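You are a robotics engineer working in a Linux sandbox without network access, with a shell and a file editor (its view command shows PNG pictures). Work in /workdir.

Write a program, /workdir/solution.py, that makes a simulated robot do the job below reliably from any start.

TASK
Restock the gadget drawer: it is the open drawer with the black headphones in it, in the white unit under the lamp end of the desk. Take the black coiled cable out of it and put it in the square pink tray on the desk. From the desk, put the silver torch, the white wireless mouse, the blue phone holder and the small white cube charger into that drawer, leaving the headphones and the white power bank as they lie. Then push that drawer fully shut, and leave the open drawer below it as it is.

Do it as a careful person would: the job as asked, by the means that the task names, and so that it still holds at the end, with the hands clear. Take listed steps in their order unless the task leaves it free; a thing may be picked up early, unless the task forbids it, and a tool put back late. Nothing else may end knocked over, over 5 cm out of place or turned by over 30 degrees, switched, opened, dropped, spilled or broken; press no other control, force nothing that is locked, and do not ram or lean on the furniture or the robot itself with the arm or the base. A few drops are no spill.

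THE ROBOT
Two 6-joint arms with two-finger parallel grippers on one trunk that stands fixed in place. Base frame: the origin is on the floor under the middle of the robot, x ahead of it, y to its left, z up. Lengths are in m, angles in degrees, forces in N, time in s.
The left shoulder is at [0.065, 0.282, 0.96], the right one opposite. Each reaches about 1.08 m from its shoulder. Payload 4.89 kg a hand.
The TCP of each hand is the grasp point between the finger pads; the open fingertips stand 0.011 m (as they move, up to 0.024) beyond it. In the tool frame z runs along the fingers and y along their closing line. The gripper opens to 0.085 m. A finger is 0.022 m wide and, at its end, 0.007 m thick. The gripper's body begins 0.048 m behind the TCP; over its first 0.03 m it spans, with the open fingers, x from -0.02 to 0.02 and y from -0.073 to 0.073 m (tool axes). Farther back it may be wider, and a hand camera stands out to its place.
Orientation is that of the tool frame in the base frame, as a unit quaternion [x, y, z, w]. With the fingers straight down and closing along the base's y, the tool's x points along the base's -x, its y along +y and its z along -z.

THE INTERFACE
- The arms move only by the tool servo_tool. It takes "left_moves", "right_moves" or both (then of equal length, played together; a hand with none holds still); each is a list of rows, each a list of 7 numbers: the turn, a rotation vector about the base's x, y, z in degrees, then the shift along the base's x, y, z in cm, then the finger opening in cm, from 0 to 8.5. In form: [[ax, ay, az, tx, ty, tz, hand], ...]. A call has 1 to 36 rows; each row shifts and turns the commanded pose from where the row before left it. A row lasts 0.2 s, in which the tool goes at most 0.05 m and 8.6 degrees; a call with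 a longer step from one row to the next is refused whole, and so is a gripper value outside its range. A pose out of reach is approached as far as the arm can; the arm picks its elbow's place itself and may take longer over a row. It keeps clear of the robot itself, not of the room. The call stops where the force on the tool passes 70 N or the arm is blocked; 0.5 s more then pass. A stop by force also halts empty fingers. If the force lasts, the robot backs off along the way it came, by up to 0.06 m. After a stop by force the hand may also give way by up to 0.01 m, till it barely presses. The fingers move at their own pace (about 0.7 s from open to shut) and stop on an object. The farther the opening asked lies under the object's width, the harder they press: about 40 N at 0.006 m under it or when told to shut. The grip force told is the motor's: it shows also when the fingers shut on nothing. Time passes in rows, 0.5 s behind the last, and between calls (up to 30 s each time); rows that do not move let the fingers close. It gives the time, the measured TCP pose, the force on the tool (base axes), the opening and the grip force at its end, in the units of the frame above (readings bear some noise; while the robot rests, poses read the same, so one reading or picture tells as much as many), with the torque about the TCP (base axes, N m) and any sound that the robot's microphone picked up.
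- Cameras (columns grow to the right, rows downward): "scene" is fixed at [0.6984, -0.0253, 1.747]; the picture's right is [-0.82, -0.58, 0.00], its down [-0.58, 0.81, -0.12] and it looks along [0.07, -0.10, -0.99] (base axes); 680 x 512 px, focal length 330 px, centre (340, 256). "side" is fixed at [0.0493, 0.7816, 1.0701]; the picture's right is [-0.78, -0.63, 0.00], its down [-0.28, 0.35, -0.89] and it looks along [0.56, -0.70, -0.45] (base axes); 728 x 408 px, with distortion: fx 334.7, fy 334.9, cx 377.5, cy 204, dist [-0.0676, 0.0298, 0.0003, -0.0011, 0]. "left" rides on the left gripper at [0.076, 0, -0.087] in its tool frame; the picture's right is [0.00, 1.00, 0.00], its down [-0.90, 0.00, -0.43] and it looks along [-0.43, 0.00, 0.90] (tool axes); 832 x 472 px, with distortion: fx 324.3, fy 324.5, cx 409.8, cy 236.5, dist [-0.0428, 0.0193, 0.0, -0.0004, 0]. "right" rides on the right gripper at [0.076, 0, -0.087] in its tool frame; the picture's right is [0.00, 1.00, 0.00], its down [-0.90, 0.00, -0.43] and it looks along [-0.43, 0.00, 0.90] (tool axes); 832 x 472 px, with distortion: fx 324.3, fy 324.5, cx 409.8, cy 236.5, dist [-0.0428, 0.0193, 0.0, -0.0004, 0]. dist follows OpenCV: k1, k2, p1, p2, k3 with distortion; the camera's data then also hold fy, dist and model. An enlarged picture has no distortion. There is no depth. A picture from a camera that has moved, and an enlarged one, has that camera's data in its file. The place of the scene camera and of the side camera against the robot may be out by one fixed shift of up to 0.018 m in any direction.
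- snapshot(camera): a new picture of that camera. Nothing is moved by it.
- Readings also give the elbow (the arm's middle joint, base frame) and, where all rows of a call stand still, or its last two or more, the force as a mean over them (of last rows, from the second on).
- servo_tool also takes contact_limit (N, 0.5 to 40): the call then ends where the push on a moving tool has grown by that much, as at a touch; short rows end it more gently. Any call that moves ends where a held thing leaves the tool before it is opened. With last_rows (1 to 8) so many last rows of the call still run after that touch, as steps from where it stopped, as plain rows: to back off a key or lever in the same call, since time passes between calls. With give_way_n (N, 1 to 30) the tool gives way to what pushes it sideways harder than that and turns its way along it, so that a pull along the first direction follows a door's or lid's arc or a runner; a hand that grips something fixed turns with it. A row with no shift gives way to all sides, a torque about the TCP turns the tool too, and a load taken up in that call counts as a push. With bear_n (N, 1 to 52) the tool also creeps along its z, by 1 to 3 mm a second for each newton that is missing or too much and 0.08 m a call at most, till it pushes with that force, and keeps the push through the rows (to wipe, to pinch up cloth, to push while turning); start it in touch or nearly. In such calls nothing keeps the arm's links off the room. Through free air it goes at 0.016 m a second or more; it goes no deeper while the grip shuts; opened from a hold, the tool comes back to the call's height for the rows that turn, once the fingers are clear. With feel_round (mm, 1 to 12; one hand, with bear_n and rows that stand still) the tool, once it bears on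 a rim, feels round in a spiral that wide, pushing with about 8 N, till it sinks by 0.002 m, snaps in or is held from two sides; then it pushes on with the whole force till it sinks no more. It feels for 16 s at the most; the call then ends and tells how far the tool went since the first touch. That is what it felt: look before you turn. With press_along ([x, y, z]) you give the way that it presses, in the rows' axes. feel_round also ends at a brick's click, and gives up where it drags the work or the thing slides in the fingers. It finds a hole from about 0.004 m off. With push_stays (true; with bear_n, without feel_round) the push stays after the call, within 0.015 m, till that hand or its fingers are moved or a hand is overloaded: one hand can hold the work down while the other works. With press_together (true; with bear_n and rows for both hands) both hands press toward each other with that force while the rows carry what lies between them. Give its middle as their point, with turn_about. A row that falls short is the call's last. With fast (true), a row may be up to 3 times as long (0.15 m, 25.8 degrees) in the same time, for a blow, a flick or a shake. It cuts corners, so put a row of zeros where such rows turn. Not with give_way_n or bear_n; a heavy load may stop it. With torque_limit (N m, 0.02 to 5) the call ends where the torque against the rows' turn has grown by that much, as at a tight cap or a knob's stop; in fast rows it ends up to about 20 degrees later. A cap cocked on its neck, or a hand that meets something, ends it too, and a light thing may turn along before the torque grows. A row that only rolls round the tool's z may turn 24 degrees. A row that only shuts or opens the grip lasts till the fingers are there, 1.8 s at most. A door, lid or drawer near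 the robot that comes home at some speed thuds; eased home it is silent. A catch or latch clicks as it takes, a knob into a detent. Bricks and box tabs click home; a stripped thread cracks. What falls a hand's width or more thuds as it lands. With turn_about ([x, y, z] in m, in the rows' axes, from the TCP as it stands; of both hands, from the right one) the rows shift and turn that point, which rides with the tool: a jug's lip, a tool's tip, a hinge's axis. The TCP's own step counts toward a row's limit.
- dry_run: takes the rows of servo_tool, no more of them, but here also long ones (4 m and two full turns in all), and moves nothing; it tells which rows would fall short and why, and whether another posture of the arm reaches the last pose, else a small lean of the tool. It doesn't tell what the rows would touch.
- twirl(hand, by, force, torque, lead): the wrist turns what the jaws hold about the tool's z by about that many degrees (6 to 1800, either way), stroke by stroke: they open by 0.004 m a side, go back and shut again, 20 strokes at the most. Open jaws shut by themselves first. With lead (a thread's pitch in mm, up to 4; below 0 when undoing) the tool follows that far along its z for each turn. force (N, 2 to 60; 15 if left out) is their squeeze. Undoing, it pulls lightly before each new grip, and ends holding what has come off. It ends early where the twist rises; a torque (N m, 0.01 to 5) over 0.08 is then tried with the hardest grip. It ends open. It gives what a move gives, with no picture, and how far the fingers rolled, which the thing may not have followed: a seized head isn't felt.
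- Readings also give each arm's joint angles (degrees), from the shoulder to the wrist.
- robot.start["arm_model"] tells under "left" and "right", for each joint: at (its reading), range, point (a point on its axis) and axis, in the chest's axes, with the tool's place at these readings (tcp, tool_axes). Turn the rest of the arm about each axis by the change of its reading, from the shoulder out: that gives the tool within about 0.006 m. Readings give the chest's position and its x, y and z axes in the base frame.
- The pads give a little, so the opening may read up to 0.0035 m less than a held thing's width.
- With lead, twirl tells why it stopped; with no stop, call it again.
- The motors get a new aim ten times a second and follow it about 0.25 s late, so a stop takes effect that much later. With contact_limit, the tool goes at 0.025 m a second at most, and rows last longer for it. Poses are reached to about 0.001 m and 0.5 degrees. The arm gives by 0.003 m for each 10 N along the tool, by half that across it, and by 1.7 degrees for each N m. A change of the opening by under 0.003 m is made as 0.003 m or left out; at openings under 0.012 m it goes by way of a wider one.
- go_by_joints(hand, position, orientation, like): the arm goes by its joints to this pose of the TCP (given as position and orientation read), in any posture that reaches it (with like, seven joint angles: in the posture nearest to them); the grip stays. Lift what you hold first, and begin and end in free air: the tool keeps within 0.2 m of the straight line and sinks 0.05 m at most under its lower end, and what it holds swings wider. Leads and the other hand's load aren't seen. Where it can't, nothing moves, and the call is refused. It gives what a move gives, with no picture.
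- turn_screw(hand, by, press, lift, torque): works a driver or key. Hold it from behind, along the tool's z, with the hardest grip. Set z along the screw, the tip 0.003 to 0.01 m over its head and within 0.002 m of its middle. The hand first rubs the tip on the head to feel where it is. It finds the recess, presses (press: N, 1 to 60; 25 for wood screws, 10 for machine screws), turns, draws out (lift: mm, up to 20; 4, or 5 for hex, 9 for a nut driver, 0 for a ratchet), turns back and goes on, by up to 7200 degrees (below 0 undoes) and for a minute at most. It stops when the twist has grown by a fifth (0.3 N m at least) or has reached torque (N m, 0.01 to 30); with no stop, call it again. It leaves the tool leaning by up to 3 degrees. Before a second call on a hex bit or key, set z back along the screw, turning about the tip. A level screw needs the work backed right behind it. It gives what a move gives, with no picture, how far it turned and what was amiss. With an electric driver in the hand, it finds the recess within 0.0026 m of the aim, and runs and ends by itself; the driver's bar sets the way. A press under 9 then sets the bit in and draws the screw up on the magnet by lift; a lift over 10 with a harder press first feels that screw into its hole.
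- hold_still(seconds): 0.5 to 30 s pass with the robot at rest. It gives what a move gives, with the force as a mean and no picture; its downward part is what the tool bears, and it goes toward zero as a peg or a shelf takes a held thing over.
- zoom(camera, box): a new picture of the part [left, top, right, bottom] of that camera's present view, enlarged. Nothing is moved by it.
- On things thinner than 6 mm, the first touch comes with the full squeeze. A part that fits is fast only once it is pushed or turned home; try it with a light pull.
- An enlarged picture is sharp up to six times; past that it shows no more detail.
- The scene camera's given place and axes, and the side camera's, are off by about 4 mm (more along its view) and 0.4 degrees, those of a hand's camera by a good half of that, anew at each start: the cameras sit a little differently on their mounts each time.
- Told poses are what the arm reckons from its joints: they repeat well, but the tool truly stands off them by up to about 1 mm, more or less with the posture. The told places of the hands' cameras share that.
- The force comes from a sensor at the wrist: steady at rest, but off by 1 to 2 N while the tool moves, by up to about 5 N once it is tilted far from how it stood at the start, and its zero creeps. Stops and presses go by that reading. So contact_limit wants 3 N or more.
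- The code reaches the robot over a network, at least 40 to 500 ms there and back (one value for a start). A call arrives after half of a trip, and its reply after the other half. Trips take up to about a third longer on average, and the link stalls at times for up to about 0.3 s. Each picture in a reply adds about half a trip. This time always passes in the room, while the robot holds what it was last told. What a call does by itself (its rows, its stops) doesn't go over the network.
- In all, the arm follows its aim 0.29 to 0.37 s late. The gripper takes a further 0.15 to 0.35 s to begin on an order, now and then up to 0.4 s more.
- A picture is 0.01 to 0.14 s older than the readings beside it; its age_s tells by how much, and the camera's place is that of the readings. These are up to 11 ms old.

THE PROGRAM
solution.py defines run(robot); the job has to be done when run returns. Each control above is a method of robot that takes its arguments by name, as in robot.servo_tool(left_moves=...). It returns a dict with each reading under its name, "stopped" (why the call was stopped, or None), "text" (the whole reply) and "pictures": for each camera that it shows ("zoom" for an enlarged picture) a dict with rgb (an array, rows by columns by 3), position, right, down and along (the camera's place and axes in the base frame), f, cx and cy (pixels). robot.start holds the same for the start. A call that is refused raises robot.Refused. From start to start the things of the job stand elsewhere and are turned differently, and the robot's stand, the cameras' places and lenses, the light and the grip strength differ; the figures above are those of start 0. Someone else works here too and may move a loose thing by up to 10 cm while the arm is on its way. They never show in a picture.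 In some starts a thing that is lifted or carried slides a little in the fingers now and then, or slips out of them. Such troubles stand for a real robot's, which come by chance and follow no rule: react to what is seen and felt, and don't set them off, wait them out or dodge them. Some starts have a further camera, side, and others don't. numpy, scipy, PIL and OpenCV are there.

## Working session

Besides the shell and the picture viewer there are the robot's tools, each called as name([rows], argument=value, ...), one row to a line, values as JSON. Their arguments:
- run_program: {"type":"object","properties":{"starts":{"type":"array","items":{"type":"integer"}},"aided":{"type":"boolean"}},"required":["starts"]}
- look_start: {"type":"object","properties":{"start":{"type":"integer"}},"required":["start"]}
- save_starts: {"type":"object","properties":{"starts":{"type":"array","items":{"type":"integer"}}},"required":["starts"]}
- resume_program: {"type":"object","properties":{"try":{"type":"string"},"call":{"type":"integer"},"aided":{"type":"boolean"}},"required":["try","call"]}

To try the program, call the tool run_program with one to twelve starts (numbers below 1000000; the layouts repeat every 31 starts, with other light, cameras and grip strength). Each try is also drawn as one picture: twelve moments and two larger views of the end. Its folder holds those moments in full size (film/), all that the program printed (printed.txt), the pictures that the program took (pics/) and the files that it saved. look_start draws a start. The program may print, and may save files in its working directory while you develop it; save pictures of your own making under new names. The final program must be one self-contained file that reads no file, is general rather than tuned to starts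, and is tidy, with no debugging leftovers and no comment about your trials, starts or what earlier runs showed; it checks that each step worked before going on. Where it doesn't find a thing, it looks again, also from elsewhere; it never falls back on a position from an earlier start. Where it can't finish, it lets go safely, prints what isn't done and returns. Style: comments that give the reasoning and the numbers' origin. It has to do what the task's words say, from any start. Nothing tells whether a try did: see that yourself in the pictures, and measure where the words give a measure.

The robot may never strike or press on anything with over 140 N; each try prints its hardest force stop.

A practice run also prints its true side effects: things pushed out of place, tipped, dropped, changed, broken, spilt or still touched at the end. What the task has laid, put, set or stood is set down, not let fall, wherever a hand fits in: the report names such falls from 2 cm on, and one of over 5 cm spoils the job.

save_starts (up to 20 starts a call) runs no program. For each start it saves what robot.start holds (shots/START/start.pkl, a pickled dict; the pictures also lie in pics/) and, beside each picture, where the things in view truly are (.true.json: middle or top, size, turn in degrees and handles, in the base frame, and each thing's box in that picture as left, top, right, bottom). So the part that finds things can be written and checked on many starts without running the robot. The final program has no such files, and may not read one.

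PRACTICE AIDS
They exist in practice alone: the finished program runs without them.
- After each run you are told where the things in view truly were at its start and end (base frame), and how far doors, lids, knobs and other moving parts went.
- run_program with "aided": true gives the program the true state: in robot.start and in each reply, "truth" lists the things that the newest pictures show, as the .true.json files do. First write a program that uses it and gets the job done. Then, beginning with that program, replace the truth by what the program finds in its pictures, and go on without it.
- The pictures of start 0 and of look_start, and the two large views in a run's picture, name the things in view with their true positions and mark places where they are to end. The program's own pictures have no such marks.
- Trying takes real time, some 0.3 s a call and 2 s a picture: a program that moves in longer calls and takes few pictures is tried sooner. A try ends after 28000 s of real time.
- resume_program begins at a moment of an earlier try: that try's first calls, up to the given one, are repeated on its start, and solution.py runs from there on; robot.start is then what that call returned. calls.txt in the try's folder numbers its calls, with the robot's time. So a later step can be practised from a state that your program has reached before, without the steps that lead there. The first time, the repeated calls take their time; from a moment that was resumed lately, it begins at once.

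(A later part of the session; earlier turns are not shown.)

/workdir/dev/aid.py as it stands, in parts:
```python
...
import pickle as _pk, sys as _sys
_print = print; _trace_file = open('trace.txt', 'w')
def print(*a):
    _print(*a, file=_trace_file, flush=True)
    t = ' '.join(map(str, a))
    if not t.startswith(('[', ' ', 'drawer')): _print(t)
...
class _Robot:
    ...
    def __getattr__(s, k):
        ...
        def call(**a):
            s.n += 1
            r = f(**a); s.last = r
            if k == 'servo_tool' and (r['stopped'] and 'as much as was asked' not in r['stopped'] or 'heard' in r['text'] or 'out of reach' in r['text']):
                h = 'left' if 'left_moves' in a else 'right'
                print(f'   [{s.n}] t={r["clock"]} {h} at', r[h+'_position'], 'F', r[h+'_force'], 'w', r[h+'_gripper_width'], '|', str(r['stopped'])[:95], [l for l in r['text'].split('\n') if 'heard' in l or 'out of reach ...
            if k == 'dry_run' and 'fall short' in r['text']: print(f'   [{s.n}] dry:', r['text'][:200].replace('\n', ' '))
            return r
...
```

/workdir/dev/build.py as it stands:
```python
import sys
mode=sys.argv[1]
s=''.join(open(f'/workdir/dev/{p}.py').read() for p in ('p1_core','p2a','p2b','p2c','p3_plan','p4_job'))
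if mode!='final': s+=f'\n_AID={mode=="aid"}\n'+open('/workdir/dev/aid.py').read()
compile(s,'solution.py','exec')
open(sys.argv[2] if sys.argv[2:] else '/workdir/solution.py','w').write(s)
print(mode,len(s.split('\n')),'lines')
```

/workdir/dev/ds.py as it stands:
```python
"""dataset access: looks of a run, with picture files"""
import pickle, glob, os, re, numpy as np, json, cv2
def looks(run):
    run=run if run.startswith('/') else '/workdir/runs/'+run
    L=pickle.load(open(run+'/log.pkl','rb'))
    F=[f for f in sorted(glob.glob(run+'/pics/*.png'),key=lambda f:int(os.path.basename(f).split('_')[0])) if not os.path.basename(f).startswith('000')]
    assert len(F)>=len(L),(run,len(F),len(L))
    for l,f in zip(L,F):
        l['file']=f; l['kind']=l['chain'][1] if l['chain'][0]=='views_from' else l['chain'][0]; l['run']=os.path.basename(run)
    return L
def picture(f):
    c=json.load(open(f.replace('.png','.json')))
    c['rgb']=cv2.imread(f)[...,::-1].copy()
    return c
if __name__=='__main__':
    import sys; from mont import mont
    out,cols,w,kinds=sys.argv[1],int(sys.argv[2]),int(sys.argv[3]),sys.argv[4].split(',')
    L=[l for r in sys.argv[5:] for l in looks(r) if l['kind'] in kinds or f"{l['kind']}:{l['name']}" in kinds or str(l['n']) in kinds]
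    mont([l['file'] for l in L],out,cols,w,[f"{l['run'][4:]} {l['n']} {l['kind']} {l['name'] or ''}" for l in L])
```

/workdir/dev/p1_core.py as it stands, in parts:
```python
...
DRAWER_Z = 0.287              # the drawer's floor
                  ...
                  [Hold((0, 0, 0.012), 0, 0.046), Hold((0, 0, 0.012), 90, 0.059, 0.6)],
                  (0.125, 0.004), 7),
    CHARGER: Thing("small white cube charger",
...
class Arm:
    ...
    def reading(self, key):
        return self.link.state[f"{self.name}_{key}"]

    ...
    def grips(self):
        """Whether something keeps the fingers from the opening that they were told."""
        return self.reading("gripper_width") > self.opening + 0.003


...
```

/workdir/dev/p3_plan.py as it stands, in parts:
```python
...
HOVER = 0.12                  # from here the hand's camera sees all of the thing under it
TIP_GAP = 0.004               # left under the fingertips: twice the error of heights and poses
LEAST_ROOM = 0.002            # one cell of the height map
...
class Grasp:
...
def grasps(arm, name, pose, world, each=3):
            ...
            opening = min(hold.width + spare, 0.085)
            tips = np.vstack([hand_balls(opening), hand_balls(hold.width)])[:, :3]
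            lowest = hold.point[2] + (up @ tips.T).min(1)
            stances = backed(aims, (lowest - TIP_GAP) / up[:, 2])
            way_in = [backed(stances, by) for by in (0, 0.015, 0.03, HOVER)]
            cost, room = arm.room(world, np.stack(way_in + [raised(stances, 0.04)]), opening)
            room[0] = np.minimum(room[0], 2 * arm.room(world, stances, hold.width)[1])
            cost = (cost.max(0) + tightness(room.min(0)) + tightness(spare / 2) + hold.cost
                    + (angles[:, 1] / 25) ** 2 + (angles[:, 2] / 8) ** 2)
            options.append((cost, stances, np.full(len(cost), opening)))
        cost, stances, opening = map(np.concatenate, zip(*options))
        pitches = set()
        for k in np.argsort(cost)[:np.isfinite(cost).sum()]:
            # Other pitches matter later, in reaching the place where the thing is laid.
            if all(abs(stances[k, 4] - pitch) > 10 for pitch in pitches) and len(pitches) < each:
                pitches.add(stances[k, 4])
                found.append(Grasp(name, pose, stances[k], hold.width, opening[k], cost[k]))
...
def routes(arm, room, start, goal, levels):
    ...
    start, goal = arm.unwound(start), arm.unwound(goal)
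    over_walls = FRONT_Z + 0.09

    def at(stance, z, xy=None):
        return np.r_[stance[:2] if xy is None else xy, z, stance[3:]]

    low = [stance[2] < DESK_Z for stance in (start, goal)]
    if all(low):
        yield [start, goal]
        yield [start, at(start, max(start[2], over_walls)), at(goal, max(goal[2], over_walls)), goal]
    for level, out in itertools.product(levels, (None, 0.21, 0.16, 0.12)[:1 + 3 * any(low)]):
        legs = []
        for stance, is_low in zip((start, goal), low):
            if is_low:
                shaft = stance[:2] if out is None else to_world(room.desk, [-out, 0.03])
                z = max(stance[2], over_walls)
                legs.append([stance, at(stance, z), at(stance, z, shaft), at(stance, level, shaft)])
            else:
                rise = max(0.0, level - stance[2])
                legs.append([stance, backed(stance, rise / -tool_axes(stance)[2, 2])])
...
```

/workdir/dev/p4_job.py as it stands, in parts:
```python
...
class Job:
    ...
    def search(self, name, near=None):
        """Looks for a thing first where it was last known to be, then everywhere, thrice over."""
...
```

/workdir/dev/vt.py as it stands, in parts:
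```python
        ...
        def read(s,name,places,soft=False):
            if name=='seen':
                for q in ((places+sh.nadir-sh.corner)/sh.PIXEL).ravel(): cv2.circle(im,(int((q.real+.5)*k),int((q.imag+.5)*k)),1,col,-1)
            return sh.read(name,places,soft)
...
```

```bash
cd /workdir; sed -n '/\[93\]/,/\[151\]/p' runs/015_start1/trace.txt | cut -c1-170; sed -n 94,106p runs/015_start1/calls.txt | cut -c1-200; python3 dev/ds.py v/a.png 3 560 98,99,100,101,102,103,104,105,106,107,108,109,110,111,112,113,114 015_start1; grep -n "slid\|slip" runs/015_start1/printed.txt; ls runs/015_start1
```

```text
[93] t=183.0 still_there mouse True
[96] t=190.9 take mouse left stance [ 0.786 -0.251  0.769] [ -7.  28. -14.] open 0.084 w 0.06 cost 4.3 gripw 0.0552
Trouble: the white wireless mouse slipped out of the fingers
      note survey mouse [ 0.579  0.18   0.287 88.772] 0.66 ok err [-0.5 -1.5  0.  -0.2]
      note update mouse [ 0.578  0.18   0.287 88.739] 0.72 ok err [-1.  -1.   0.  -0.3]
[114] t=221.7 still_there mouse True
[117] t=229.0 take mouse left stance [0.578 0.176 0.311] [-92.   7.  -0.] open 0.084 w 0.06 cost 0.3 gripw 0.0596
   [119] t=231.0 left at [0.5732, 0.1809, 0.4507] F [0.3, -0.2, -0.7] w 0.0472 | stopped in row 5 (left hand): the held thing left the tool; the commanded pose is now the
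Trouble: the white wireless mouse slipped out of the fingers
      note survey mouse [ 0.577  0.172  0.287 82.596] 0.65 ok err [-0.5 -1.   0.  -0.4]
      note update mouse [ 0.576  0.173  0.287 82.562] 0.62 ok err [-1.5 -0.5  0.  -0.4]
[134] t=250.7 still_there mouse True
[137] t=258.2 take mouse left stance [0.577 0.184 0.312] [-97.   7.  -0.] open 0.084 w 0.06 cost 2.1 gripw 0.058
      release mouse [  0.595   0.193   0.287 180.   ] early 0.0
      note confirm mouse [  0.595   0.192   0.287 180.515] 0.75 ok err [-0.5  0.   0.  -0.5]
      note update holder [ 0.779  0.037  0.734 10.791] 0.82 ok err [-0.5 -0.5  0.  -0.2]
[151] t=283.1 still_there holder True
94 187.1 s servo_tool
95 189.3 s servo_tool
96 190.9 s servo_tool
97 191.3 s dry_run
98 199.3 s servo_tool
99 201.6 s servo_tool
100 203.0 s servo_tool
101 204.2 s servo_tool
102 205.6 s servo_tool
103 206.6 s servo_tool
104 206.8 s dry_run
105 211.3 s servo_tool
106 211.5 s snapshot
1:Trouble: the white wireless mouse slipped out of the fingers
2:Trouble: the white wireless mouse slipped out of the fingers
calls.txt
film
film.png
log.pkl
pics
printed.txt
solution.py
trace.txt
```

View /workdir/v/a.png

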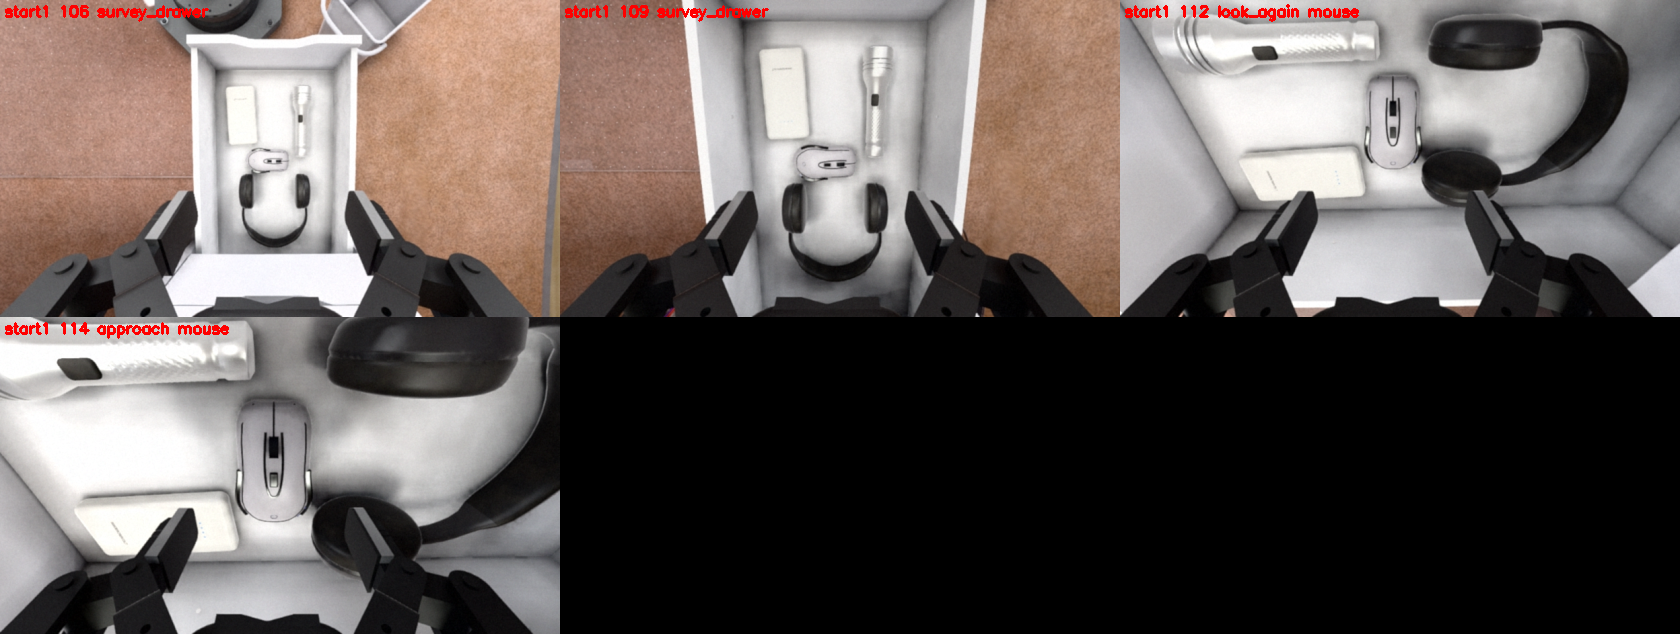

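```bash
cd /workdir; cat > solution.py <<'E'
def run(robot):
    s=robot.start
    print({k:s[k] for k in ('clock','left_position','left_gripper_width','left_gripper_force','left_force','stopped') if k in s})
    print(s.get('text','')[:600])
    r=robot.snapshot(camera='left')
    t=r.get('truth'); t=t['things'] if isinstance(t,dict) else t
    print([x for x in t if 'mouse' in x['name']])
E
```

```text
(no output)
```

resume_program(try="015_start1", call=99, aided=true)

```text
start 1: the program ran to its end; ended at 202 s after 1 calls; force stops 0; side effects: desk mouse is still touched; picture: runs/016_start1/film.png
truly, at the start (base frame, m): coiled cable middle [0.431, 0.217, 0.294], turned -11.0 degrees; pink tray top [0.875, -0.12, 0.737], turned -90.0 degrees; torch middle [0.797, -0.379, 0.756], turned 150.0 degrees; inside of the left unit middle drawer top [0.625, 0.2, 0.287], turned -90.0 degrees; white wireless mouse middle [0.791, -0.256, 0.751], turned 174.0 degrees; blue phone holder middle [0.779, 0.037, 0.745], turned -169.0 degrees; small white charger middle [0.764, -0.096, 0.747], turned 179.0 degrees; left unit middle drawer middle [0.608, 0.2, 0.331], slid to 0.41 (shut 0.0, open 0.42); wireless mouse scroll wheel middle [0.764, -0.253, 0.756], turned to 0.0 degrees (shut 0.0, open 360.0); sticky notes middle [0.84, 0.28, 0.739], turned -82.0 degrees; pink tray middle [0.875, -0.12, 0.749], turned -90.0 degrees; marker pen middle [0.87, 0.14, 0.743], turned -20.0 degrees
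truly, at the end (base frame, m): coiled cable middle [0.881, -0.119, 0.745], turned 150.0 degrees; pink tray top [0.875, -0.12, 0.737], turned -90.0 degrees; torch middle [0.487, 0.264, 0.309], turned 179.0 degrees; inside of the left unit middle drawer top [0.625, 0.2, 0.287], turned -90.0 degrees; white wireless mouse middle [0.578, 0.184, 0.352], turned 91.0 degrees; blue phone holder middle [0.779, 0.037, 0.745], turned -169.0 degrees; small white charger middle [0.764, -0.096, 0.747], turned 179.0 degrees; left unit middle drawer middle [0.608, 0.2, 0.331], slid to 0.4099 (shut 0.0, open 0.42); wireless mouse scroll wheel middle [0.577, 0.211, 0.356], turned to 0.0 degrees (shut 0.0, open 360.0); headphones middle [0.7, 0.2, 0.324], turned -90.0 degrees; power bank middle [0.47, 0.12, 0.295], turned -87.0 degrees; left unit second drawer middle [0.617, 0.2, 0.179], slid to 0.4013 (shut 0.0, open 0.42); watch band box lid middle [0.661, 0.13, 0.2], turned to -0.0 degrees (shut 0.0, open 170.0); watch band box middle [0.661, 0.13, 0.192], turned -79.0 degrees; blue memory stick middle [0.453, 0.262, 0.167], turned -33.0 degrees; black mouse sleeve middle [0.614, 0.279, 0.136], turned -90.0 degrees
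truly, parts that move: left unit middle drawer slides from 0 (shut) to 420 (open) mm: 410 at the start, 409.9 to 410 on the way, 409.9 at the end; wireless mouse scroll wheel turns from 0 (shut) to 360 (open) degrees: 0 at the start, 0 to 0 on the way, 0 at the end; left unit second drawer slides from 0 (shut) to 420 (open) mm: 401.3 at the start, 401.3 to 401.3 on the way, 401.3 at the end; lavalier microphone box lid turns from 0 (shut) to 170 (open) degrees: -0 at the start, -0 to -0 on the way, -0 at the end; waste bin bail turns from 0 (shut) to 120 (open) degrees: -0 at the start, -0 to -0 on the way, -0 at the end; left unit top drawer slides from 0 (shut) to 420 (open) mm: 0 at the start, 0 to 0 on the way, 0 at the end; watch band box lid turns from 0 (shut) to 170 (open) degrees: -0 at the start, -0 to -0 on the way, -0 at the end
{'clock': 201.6, 'left_position': [0.5768, 0.1921, 0.3761], 'left_gripper_width': 0.0492, 'left_gripper_force': 15.7, 'left_force': [1.4, 0.2, -1.3], 'stopped': None}
clock: 201.6
left_position: [0.5768, 0.1921, 0.3761]
left_orientation: [0.686, 0.686, -0.17, 0.172]
left_force: [1.4, 0.2, -1.3]
left_wrist_torque: [-0.04, 0.17, -0.08]
left_gripper_width: 0.0492
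left_gripper_force: 15.7
left_joint angles: [-2.2, 86.9, 0.0, 95.0, 180.9, 62.0, -92.5]
left_elbow: [0.4839, 0.4291, 0.9828]
right_position: [0.4498, -0.545, 0.9992]
right_orientation: [-0.002, 1.0, 0.003, -0.001]
right_force: [-0.5, 0.5, 0.4]
right_wrist_torque: [-0.06, -0.06, -0.03]
right_gripper_width: 0.0416
right_gripper_force: 0.1
right_joint angles: [-37.0, -10.8, 0.0, 121.1, 109.9, 89.8, -37.2
[{'name': 'white wireless mouse', 'centre': [0.578, 0.184, 0.351], 'size': [0.107, 0.063, 0.035], 'yaw': 91.0, 'tilt': 1, 'foot_top_z': [0.333, 0.369]}, {'name': 'wireless mouse scroll wheel', 'centre': [0.577, 0.211, 0.356], 'moves': 'turns', 'axis': [-1.0, -0.01, 0.0], 'pivot': [0.577, 0.211, 0.356], 'now': 0.0, 'shut_open': [0.0, 360.0]}, {'name': 'black mouse sleeve', 'centre': [0.614, 0.279, 0.136], 'size': [0.132, 0.165, 0.004], 'yaw': -90.0, 'tilt': 0, 'foot_top_z': [0.134, 0.138]}]
```

```bash
cd /workdir; export OMP_NUM_THREADS=1
python3 - <<'E'
def sub(p,a,b):
    s=open(p).read(); assert a in s,(p,a); open(p,'w').write(s.replace(a,b))
sub('dev/p1_core.py','''        """Whether something keeps the fingers from the opening that they were told."""
        return self.reading("gripper_width") > self.opening + 0.003
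''','''        """Whether the fingers press on something. Shut, they also press on each other."""
        return self.reading("gripper_force") > 2 and self.reading("gripper_width") > 0.003
''')
sub('dev/p1_core.py','(0.125, 0.004), 7),','(0.125, 0.004), 14),')
sub('dev/p3_plan.py','TIP_GAP = 0.004               # left under the fingertips: twice the error of heights and poses',
 'TIP_GAP = 0.0025              # left under the fingertips: just over the error of heights and poses')
sub('dev/p3_plan.py','''(angles[:, 1] / 25) ** 2 + (angles[:, 2] / 8) ** 2)''','''(angles[:, 1] / 25) ** 2 + (3 * angles[:, 2] / max(thing.most_roll, 1)) ** 2)''')
sub('dev/p3_plan.py','''        yield [start, goal]
        yield [start, at(start, max(start[2], over_walls)), at(goal, max(goal[2], over_walls)), goal]
''','''        yield [start, goal]
        for z in (DRAWER_Z + 0.09, DRAWER_Z + 0.13, DRAWER_Z + 0.17, over_walls):
            yield [start, at(start, max(start[2], z)), at(goal, max(goal[2], z)), goal]
''')
sub('dev/aid.py',"""            if k == 'servo_tool' and (r['stopped']""","""            if k == 'servo_tool':
                h = 'left' if 'left_moves' in a else 'right'
                _print(s.n, r['clock'], h, r[h+'_position'], 'F', r[h+'_force'], 'w', r[h+'_gripper_width'], r[h+'_gripper_force'], 'ask', round(a[h+'_moves'][-1][6], 1), 'rows', len(a[h+'_moves']), (r['stopped'] or '')[:70], file=_servo_file, flush=True)
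            if k == 'servo_tool' and (r['stopped']""")
sub('dev/aid.py',"_trace_file = open('trace.txt', 'w')","_trace_file = open('trace.txt', 'w'); _servo_file = open('servo.txt', 'w')")
E
cat > dev/sum3.py <<'E'
import sys,glob,re,numpy as np
for r in sorted(glob.glob(f'/workdir/runs/{sys.argv[1]}*')):
    try: T=open(r+'/trace.txt').read().split('\n')
    except: print(r,'no trace'); continue
    out=[]
    for l in T:
        m=re.search(r'err \[(.*)\]',l); e=np.array(m.group(1).split(),float) if m else np.zeros(4)
        odd=('REJECTED' in l or 'False' in l or l.startswith(('Trouble','Giving','Not')) or 'refresh' in l and abs(e).max()>4 or (abs(e)>[4.5,4.5,2,6]).any() and ' mug ' not in l
             or l.startswith('   [') and 'thud' not in l or 'thud' in l and not re.search(r', 0\.3[56]\d*\]',l))
        m=re.search(r'early (\S+)',l)
        if m and abs(float(m.group(1)))>.011: odd=True
        m=re.search(r' w (\S+) cost (\S+) gripw (\S+)',l)
        if m and (abs(float(m.group(1))-float(m.group(3)))>.0035 or float(m.group(2))>6): odd=True
        if odd: out.append('   '+re.sub(r'\s+',' ',l)[:150])
    print(r.split('/')[-1],T[-2][:60]); print('\n'.join(out)) if out else 0
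E
python3 dev/t_plan.py > /tmp/plan.txt 2>&1; grep -c . /tmp/plan.txt; grep -E "FAIL|NOROUTE|Error" /tmp/plan.txt; awk '{k=$1" "$2; c[k]++} END{for(k in c) if(c[k]>2) print k, c[k]}' /tmp/plan.txt; awk '$5>5.5' /tmp/plan.txt; grep -E "(14|21)\.\] open" /tmp/plan.txt; python3 dev/build.py log
```

```text
207
4 torch   l cost 6.2 grasp 6.6 [160. -28.  -7.] open 0.047 w 0.030 -> [0.464 0.316 0.287 0.   ] top 0.81
10 charger l cost 6.3 grasp 3.0 [53.  0.  0.] open 0.045 w 0.028 -> [  0.518   0.256   0.287 180.   ] top 0.81
17 mouse   l cost 6.4 grasp 5.2 [255.  21.   7.] open 0.084 w 0.060 -> [  0.596   0.25    0.287 180.   ] top 0.81
19 charger l cost 6.8 grasp 3.0 [113. -14.   0.] open 0.069 w 0.045 -> [  0.59    0.13    0.287 180.   ] top 0.81
22 charger r cost 5.6 grasp 5.0 [-16.  21.   0.] open 0.069 w 0.045 -> [  0.82    0.05    0.734 300.   ] top 0.82
27 mouse   l cost 7.1 grasp 1.7 [-51.  28.   0.] open 0.084 w 0.060 -> [  0.572   0.232   0.287 270.   ] top 0.81
30 charger r cost 7.7 grasp 7.2 [31. 14.  0.] open 0.039 w 0.028 -> [  0.82    0.04    0.734 140.   ] top 0.82
log 1794 lines
```

run_program(starts=[31,32,33,34,35,36,37,38,39,40,41,42], aided=true)

```text
start 31: the simulator could not run this start; take another

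start 32: the simulator could not run this start; take another

start 33: the program ran to its end; ended at 393 s after 170 calls; force stops 0; side effects: none; picture: runs/017_start33/film.png
truly, at the start (base frame, m): coiled cable middle [0.419, 0.314, 0.294], turned -140.0 degrees; pink tray top [0.775, -0.07, 0.737], turned -90.0 degrees; torch middle [0.718, -0.43, 0.756], turned -156.0 degrees; inside of the left unit middle drawer top [0.525, 0.25, 0.287], turned -90.0 degrees; white wireless mouse middle [0.715, -0.2, 0.751], turned -90.0 degrees; blue phone holder middle [0.695, 0.041, 0.745], turned -95.0 degrees; small white charger middle [0.898, -0.019, 0.747], turned 24.0 degrees; left unit middle drawer middle [0.508, 0.25, 0.331], slid to 0.41 (shut 0.0, open 0.42); lid middle [0.89, 0.36, 0.944], turned -90.0 degrees; sticky notes middle [0.74, 0.33, 0.739], turned -82.0 degrees; wireless mouse scroll wheel middle [0.715, -0.227, 0.756], turned to 0.0 degrees (shut 0.0, open 360.0); water bottle middle [0.89, 0.36, 0.84], turned -90.0 degrees; marker pen middle [0.77, 0.19, 0.743], turned -20.0 degrees; pink tray middle [0.775, -0.07, 0.749], turned -90.0 degrees; mug middle [0.95, 0.25, 0.781], turned 50.0 degrees
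truly, at the end (base frame, m): coiled cable middle [0.779, -0.069, 0.745], turned 149.0 degrees; pink tray top [0.775, -0.07, 0.737], turned -90.0 degrees; torch middle [0.788, 0.317, 0.309], turned -1.0 degrees; white wireless mouse middle [0.909, 0.25, 0.304], turned 0.0 degrees; blue phone holder middle [0.787, 0.256, 0.298], turned -91.0 degrees; small white charger middle [0.905, 0.138, 0.3], turned -90.0 degrees; left unit middle drawer middle [0.918, 0.25, 0.331], slid to -0.0 (shut 0.0, open 0.42); sticky notes middle [0.74, 0.33, 0.739], turned -82.0 degrees
truly, parts that move: left unit middle drawer slides from 0 (shut) to 420 (open) mm: 410 at the start, -0 to 410 on the way, -0 at the end; wireless mouse scroll wheel turns from 0 (shut) to 360 (open) degrees: 0 at the start, 0 to 0 on the way, 0 at the end; tester key slides from 0 (shut) to 2 (open) mm: -0 at the start, -0 to -0 on the way, -0 at the end; battery charger switch slides from 0 (shut) to 12 (open) mm: 0 at the start, 0 to 0 on the way, 0 at the end; left unit second drawer slides from 0 (shut) to 420 (open) mm: 401.3 at the start, 401.3 to 401.3 on the way, 401.3 at the end; waste bin bail turns from 0 (shut) to 120 (open) degrees: -0 at the start, -0 to -0 on the way, -0 at the end; left unit top drawer slides from 0 (shut) to 420 (open) mm: 0 at the start, 0 to 0 on the way, 0 at the end; left unit fourth drawer slides from 0 (shut) to 420 (open) mm: 0 at the start, 0 to 0 on the way, 0 at the end
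The drawer is restocked and shut.

start 34: the simulator could not run this start; take another

start 35: the simulator could not run this start; take another

start 36: the simulator could not run this start; take another

start 37: the simulator could not run this start; take another

start 38: the simulator could not run this start; take another

start 39: the simulator could not run this start; take another

start 40: the program ran to its end; ended at 456 s after 201 calls; force stops 0; side effects: none; picture: runs/017_start40/film.png
truly, at the start (base frame, m): coiled cable middle [0.491, 0.274, 0.294], turned -108.0 degrees; pink tray top [0.875, -0.12, 0.737], turned -90.0 degrees; torch middle [0.857, -0.478, 0.756], turned -118.0 degrees; inside of the left unit middle drawer top [0.625, 0.2, 0.287], turned -90.0 degrees; white wireless mouse middle [0.899, -0.316, 0.751], turned 34.0 degrees; blue phone holder middle [0.877, 0.06, 0.745], turned -178.0 degrees; small white charger middle [0.995, -0.148, 0.747], turned -105.0 degrees; left unit middle drawer middle [0.608, 0.2, 0.331], slid to 0.41 (shut 0.0, open 0.42); wireless mouse scroll wheel middle [0.921, -0.301, 0.756], turned to 0.0 degrees (shut 0.0, open 360.0); pink tray middle [0.875, -0.12, 0.749], turned -90.0 degrees; sticky notes middle [0.84, 0.28, 0.739], turned -82.0 degrees; lid middle [0.99, 0.31, 0.944], turned -90.0 degrees
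truly, at the end (base frame, m): coiled cable middle [0.876, -0.125, 0.745], turned 144.0 degrees; pink tray top [0.875, -0.12, 0.737], turned -90.0 degrees; torch middle [0.891, 0.267, 0.309], turned 0.0 degrees; white wireless mouse middle [1.001, 0.197, 0.304], turned 177.0 degrees; blue phone holder middle [0.882, 0.206, 0.298], turned 89.0 degrees; small white charger middle [1.0, 0.09, 0.3], turned -90.0 degrees; left unit middle drawer middle [1.018, 0.2, 0.331], slid to 0.0 (shut 0.0, open 0.42)
truly, parts that move: left unit middle drawer slides from 0 (shut) to 420 (open) mm: 410 at the start, -0 to 410 on the way, 0 at the end; wireless mouse scroll wheel turns from 0 (shut) to 360 (open) degrees: 0 at the start, 0 to 0 on the way, -0 at the end; tester key slides from 0 (shut) to 2 (open) mm: -0 at the start, -0 to -0 on the way, -0 at the end; battery charger switch slides from 0 (shut) to 12 (open) mm: 0 at the start, 0 to 0 on the way, 0 at the end; left unit second drawer slides from 0 (shut) to 420 (open) mm: 401.3 at the start, 401.3 to 401.3 on the way, 401.3 at the end; lavalier microphone box lid turns from 0 (shut) to 170 (open) degrees: -0 at the start, -0 to -0 on the way, -0 at the end; waste bin bail turns from 0 (shut) to 120 (open) degrees: -0 at the start, -0 to -0 on the way, -0 at the end; left unit top drawer slides from 0 (shut) to 420 (open) mm: 0 at the start, 0 to 0 on the way, 0 at the end
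The drawer is restocked and shut.

start 41: the simulator could not run this start; take another

start 42: the program ran to its end; ended at 454 s after 219 calls; force stops 0; side effects: none; picture: runs/017_start42/film.png
truly, at the start (base frame, m): coiled cable middle [0.423, 0.296, 0.294], turned -134.0 degrees; pink tray top [0.875, -0.07, 0.737], turned -90.0 degrees; torch middle [0.852, -0.404, 0.756], turned -64.0 degrees; inside of the left unit middle drawer top [0.625, 0.25, 0.287], turned -90.0 degrees; white wireless mouse middle [0.907, -0.248, 0.751], turned 160.0 degrees; blue phone holder middle [0.778, 0.097, 0.745], turned -159.0 degrees; small white charger middle [0.859, 0.112, 0.747], turned 48.0 degrees; left unit middle drawer middle [0.608, 0.25, 0.331], slid to 0.41 (shut 0.0, open 0.42); wireless mouse scroll wheel middle [0.882, -0.239, 0.756], turned to 0.0 degrees (shut 0.0, open 360.0); pink tray middle [0.875, -0.07, 0.749], turned -90.0 degrees; sticky notes middle [0.84, 0.33, 0.739], turned -82.0 degrees
truly, at the end (base frame, m): coiled cable middle [0.867, -0.068, 0.745], turned -36.0 degrees; pink tray top [0.875, -0.07, 0.737], turned -90.0 degrees; torch middle [0.894, 0.31, 0.309], turned 0.0 degrees; white wireless mouse middle [1.004, 0.242, 0.304], turned -1.0 degrees; blue phone holder middle [0.879, 0.248, 0.298], turned 90.0 degrees; small white charger middle [0.998, 0.139, 0.3], turned -90.0 degrees; left unit middle drawer middle [1.018, 0.25, 0.331], slid to -0.0 (shut 0.0, open 0.42)
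truly, parts that move: left unit middle drawer slides from 0 (shut) to 420 (open) mm: 410 at the start, -0 to 410 on the way, -0 at the end; wireless mouse scroll wheel turns from 0 (shut) to 360 (open) degrees: 0 at the start, 0 to 0 on the way, -0 at the end; tester key slides from 0 (shut) to 2 (open) mm: -0 at the start, -0 to -0 on the way, -0 at the end; battery charger switch slides from 0 (shut) to 12 (open) mm: 0 at the start, 0 to 0 on the way, 0 at the end; left unit second drawer slides from 0 (shut) to 420 (open) mm: 401.3 at the start, 401.3 to 401.3 on the way, 401.3 at the end; lavalier microphone box lid turns from 0 (shut) to 170 (open) degrees: -0 at the start, -0 to -0 on the way, -0 at the end; waste bin bail turns from 0 (shut) to 120 (open) degrees: -0 at the start, -0 to -0 on the way, -0 at the end; left unit top drawer slides from 0 (shut) to 420 (open) mm: 0 at the start, 0 to 0 on the way, 0 at the end
Trouble: the small white cube charger slipped out of the fingers
The drawer is restocked and shut.
```

```bash
cd /workdir/runs; for r in 017_*; do echo "$r $(ls $r | tr '\n' ' ') | pics $(ls $r/pics | grep -c png) last $(ls -t $r/pics | head -1) | sol $(date -r $r/solution.py +%T) lastpic $(date -r $r/pics/$(ls -t $r/pics | head -1) +%T) trace $(date -r $r/trace.txt +%T) $(wc -l < $r/trace.txt) printed $(date -r $r/printed.txt +%T) $(wc -c < $r/printed.txt)"; done; cat 017_start3[1-6]/printed.txt | tail -20; ps aux | head -20
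```

```text
017_start31 pics printed.txt servo.txt solution.py trace.txt  | pics 12 last 000_left.json | sol 04:11:43 lastpic 00:00:00 trace 04:22:47 6 printed 04:11:43 0
017_start32 pics printed.txt servo.txt solution.py trace.txt  | pics 11 last 000_left.json | sol 04:11:11 lastpic 00:00:00 trace 04:12:24 8 printed 04:11:11 0
017_start33 calls.txt film film.png log.pkl pics printed.txt servo.txt solution.py trace.txt  | pics 43 last 000_left.json | sol 04:12:10 lastpic 00:00:00 trace 04:29:42 49 printed 04:29:42 34
017_start34 pics printed.txt servo.txt solution.py trace.txt  | pics 12 last 000_left.json | sol 04:11:13 lastpic 00:00:00 trace 04:22:53 7 printed 04:11:13 0
017_start35 pics printed.txt servo.txt solution.py trace.txt  | pics 6 last 000_left.json | sol 04:12:13 lastpic 00:00:00 trace 04:12:16 0 printed 04:12:14 0
017_start36 pics printed.txt servo.txt solution.py trace.txt  | pics 6 last 000_left.json | sol 04:12:13 lastpic 00:00:00 trace 04:12:16 0 printed 04:12:14 0
017_start37 pics printed.txt servo.txt solution.py trace.txt  | pics 12 last 000_left.json | sol 04:11:41 lastpic 00:00:00 trace 04:22:43 5 printed 04:11:42 0
017_start38 pics printed.txt servo.txt solution.py trace.txt  | pics 12 last 000_left.json | sol 04:11:40 lastpic 00:00:00 trace 04:11:48 1 printed 04:11:40 0
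017_start39 pics printed.txt servo.txt solution.py trace.txt  | pics 12 last 000_left.json | sol 04:11:43 lastpic 00:00:00 trace 04:11:56 1 printed 04:11:43 0
017_start40 calls.txt film film.png log.pkl pics printed.txt servo.txt solution.py trace.txt  | pics 47 last 000_left.json | sol 04:12:11 lastpic 00:00:00 trace 04:30:32 56 printed 04:30:32 34
017_start41 pics printed.txt servo.txt solution.py trace.txt  | pics 12 last 000_left.json | sol 04:11:11 lastpic 00:00:00 trace 04:22:48 7 printed 04:11:12 0
017_start42 calls.txt film film.png log.pkl pics printed.txt servo.txt solution.py trace.txt  | pics 52 last 000_left.json | sol 04:11:13 lastpic 00:00:00 trace 04:30:04 58 printed 04:30:04 99
The drawer is restocked and shut.
USER       PID %CPU %MEM    VSZ   RSS TTY      STAT START   TIME COMMAND
root         1  0.4  0.3  65700 13848 ?        S<Ll 00:11   1:13 /process_api --firecracker-init --addr 0.0.0.0:2024 --max-ws-buffer-size 32768 --block-local-connections --log-vsock-port 5002 --control-vsock-port 5001 --listen-vsock-port 2024 --tcp-readiness-only --auth-required
root         2  0.0  0.0      0     0 ?        S    00:11   0:00 [kthreadd]
root         3  0.0  0.0      0     0 ?        S    00:11   0:00 [pool_workqueue_release]
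root         4  0.0  0.0      0     0 ?        I<   00:11   0:00 [kworker/R-rcu_gp]
root         5  0.0  0.0      0     0 ?        I<   00:11   0:00 [kworker/R-sync_wq]
root         6  0.0  0.0      0     0 ?        I<   00:11   0:00 [kworker/R-kvfree_rcu_reclaim]
root         7  0.0  0.0      0     0 ?        I<   00:11   0:00 [kworker/R-slub_flushwq]
root         8  0.0  0.0      0     0 ?        I<   00:11   0:00 [kworker/R-netns]
root        10  0.0  0.0      0     0 ?        I<   00:11   0:00 [kworker/0:0H-kblockd]
root        13  0.0  0.0      0     0 ?        I<   00:11   0:00 [kworker/R-mm_percpu_wq]
root        14  0.0  0.0      0     0 ?        S    00:11   0:00 [ksoftirqd/0]
root        15  0.0  0.0      0     0 ?        I    00:11   0:03 [rcu_preempt]
root        16  0.0  0.0      0     0 ?        S    00:11   0:00 [rcu_exp_par_gp_kthread_worker/0]
root        17  0.0  0.0      0     0 ?        S    00:11   0:00 [rcu_exp_gp_kthread_worker]
root        18  0.0  0.0      0     0 ?        S    00:11   0:00 [migration/0]
root        19  0.0  0.0      0     0 ?        I<   00:11   0:00 [kworker/R-vmap_drain]
root        20  0.0  0.0      0     0 ?        I<   00:11   0:00 [kworker/R-vmap_drain_helpers]
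root        21  0.0  0.0      0     0 ?        S    00:11   0:00 [cpuhp/0]
root        22  0.0  0.0      0     0 ?        S    00:11   0:00 [cpuhp/1]
```

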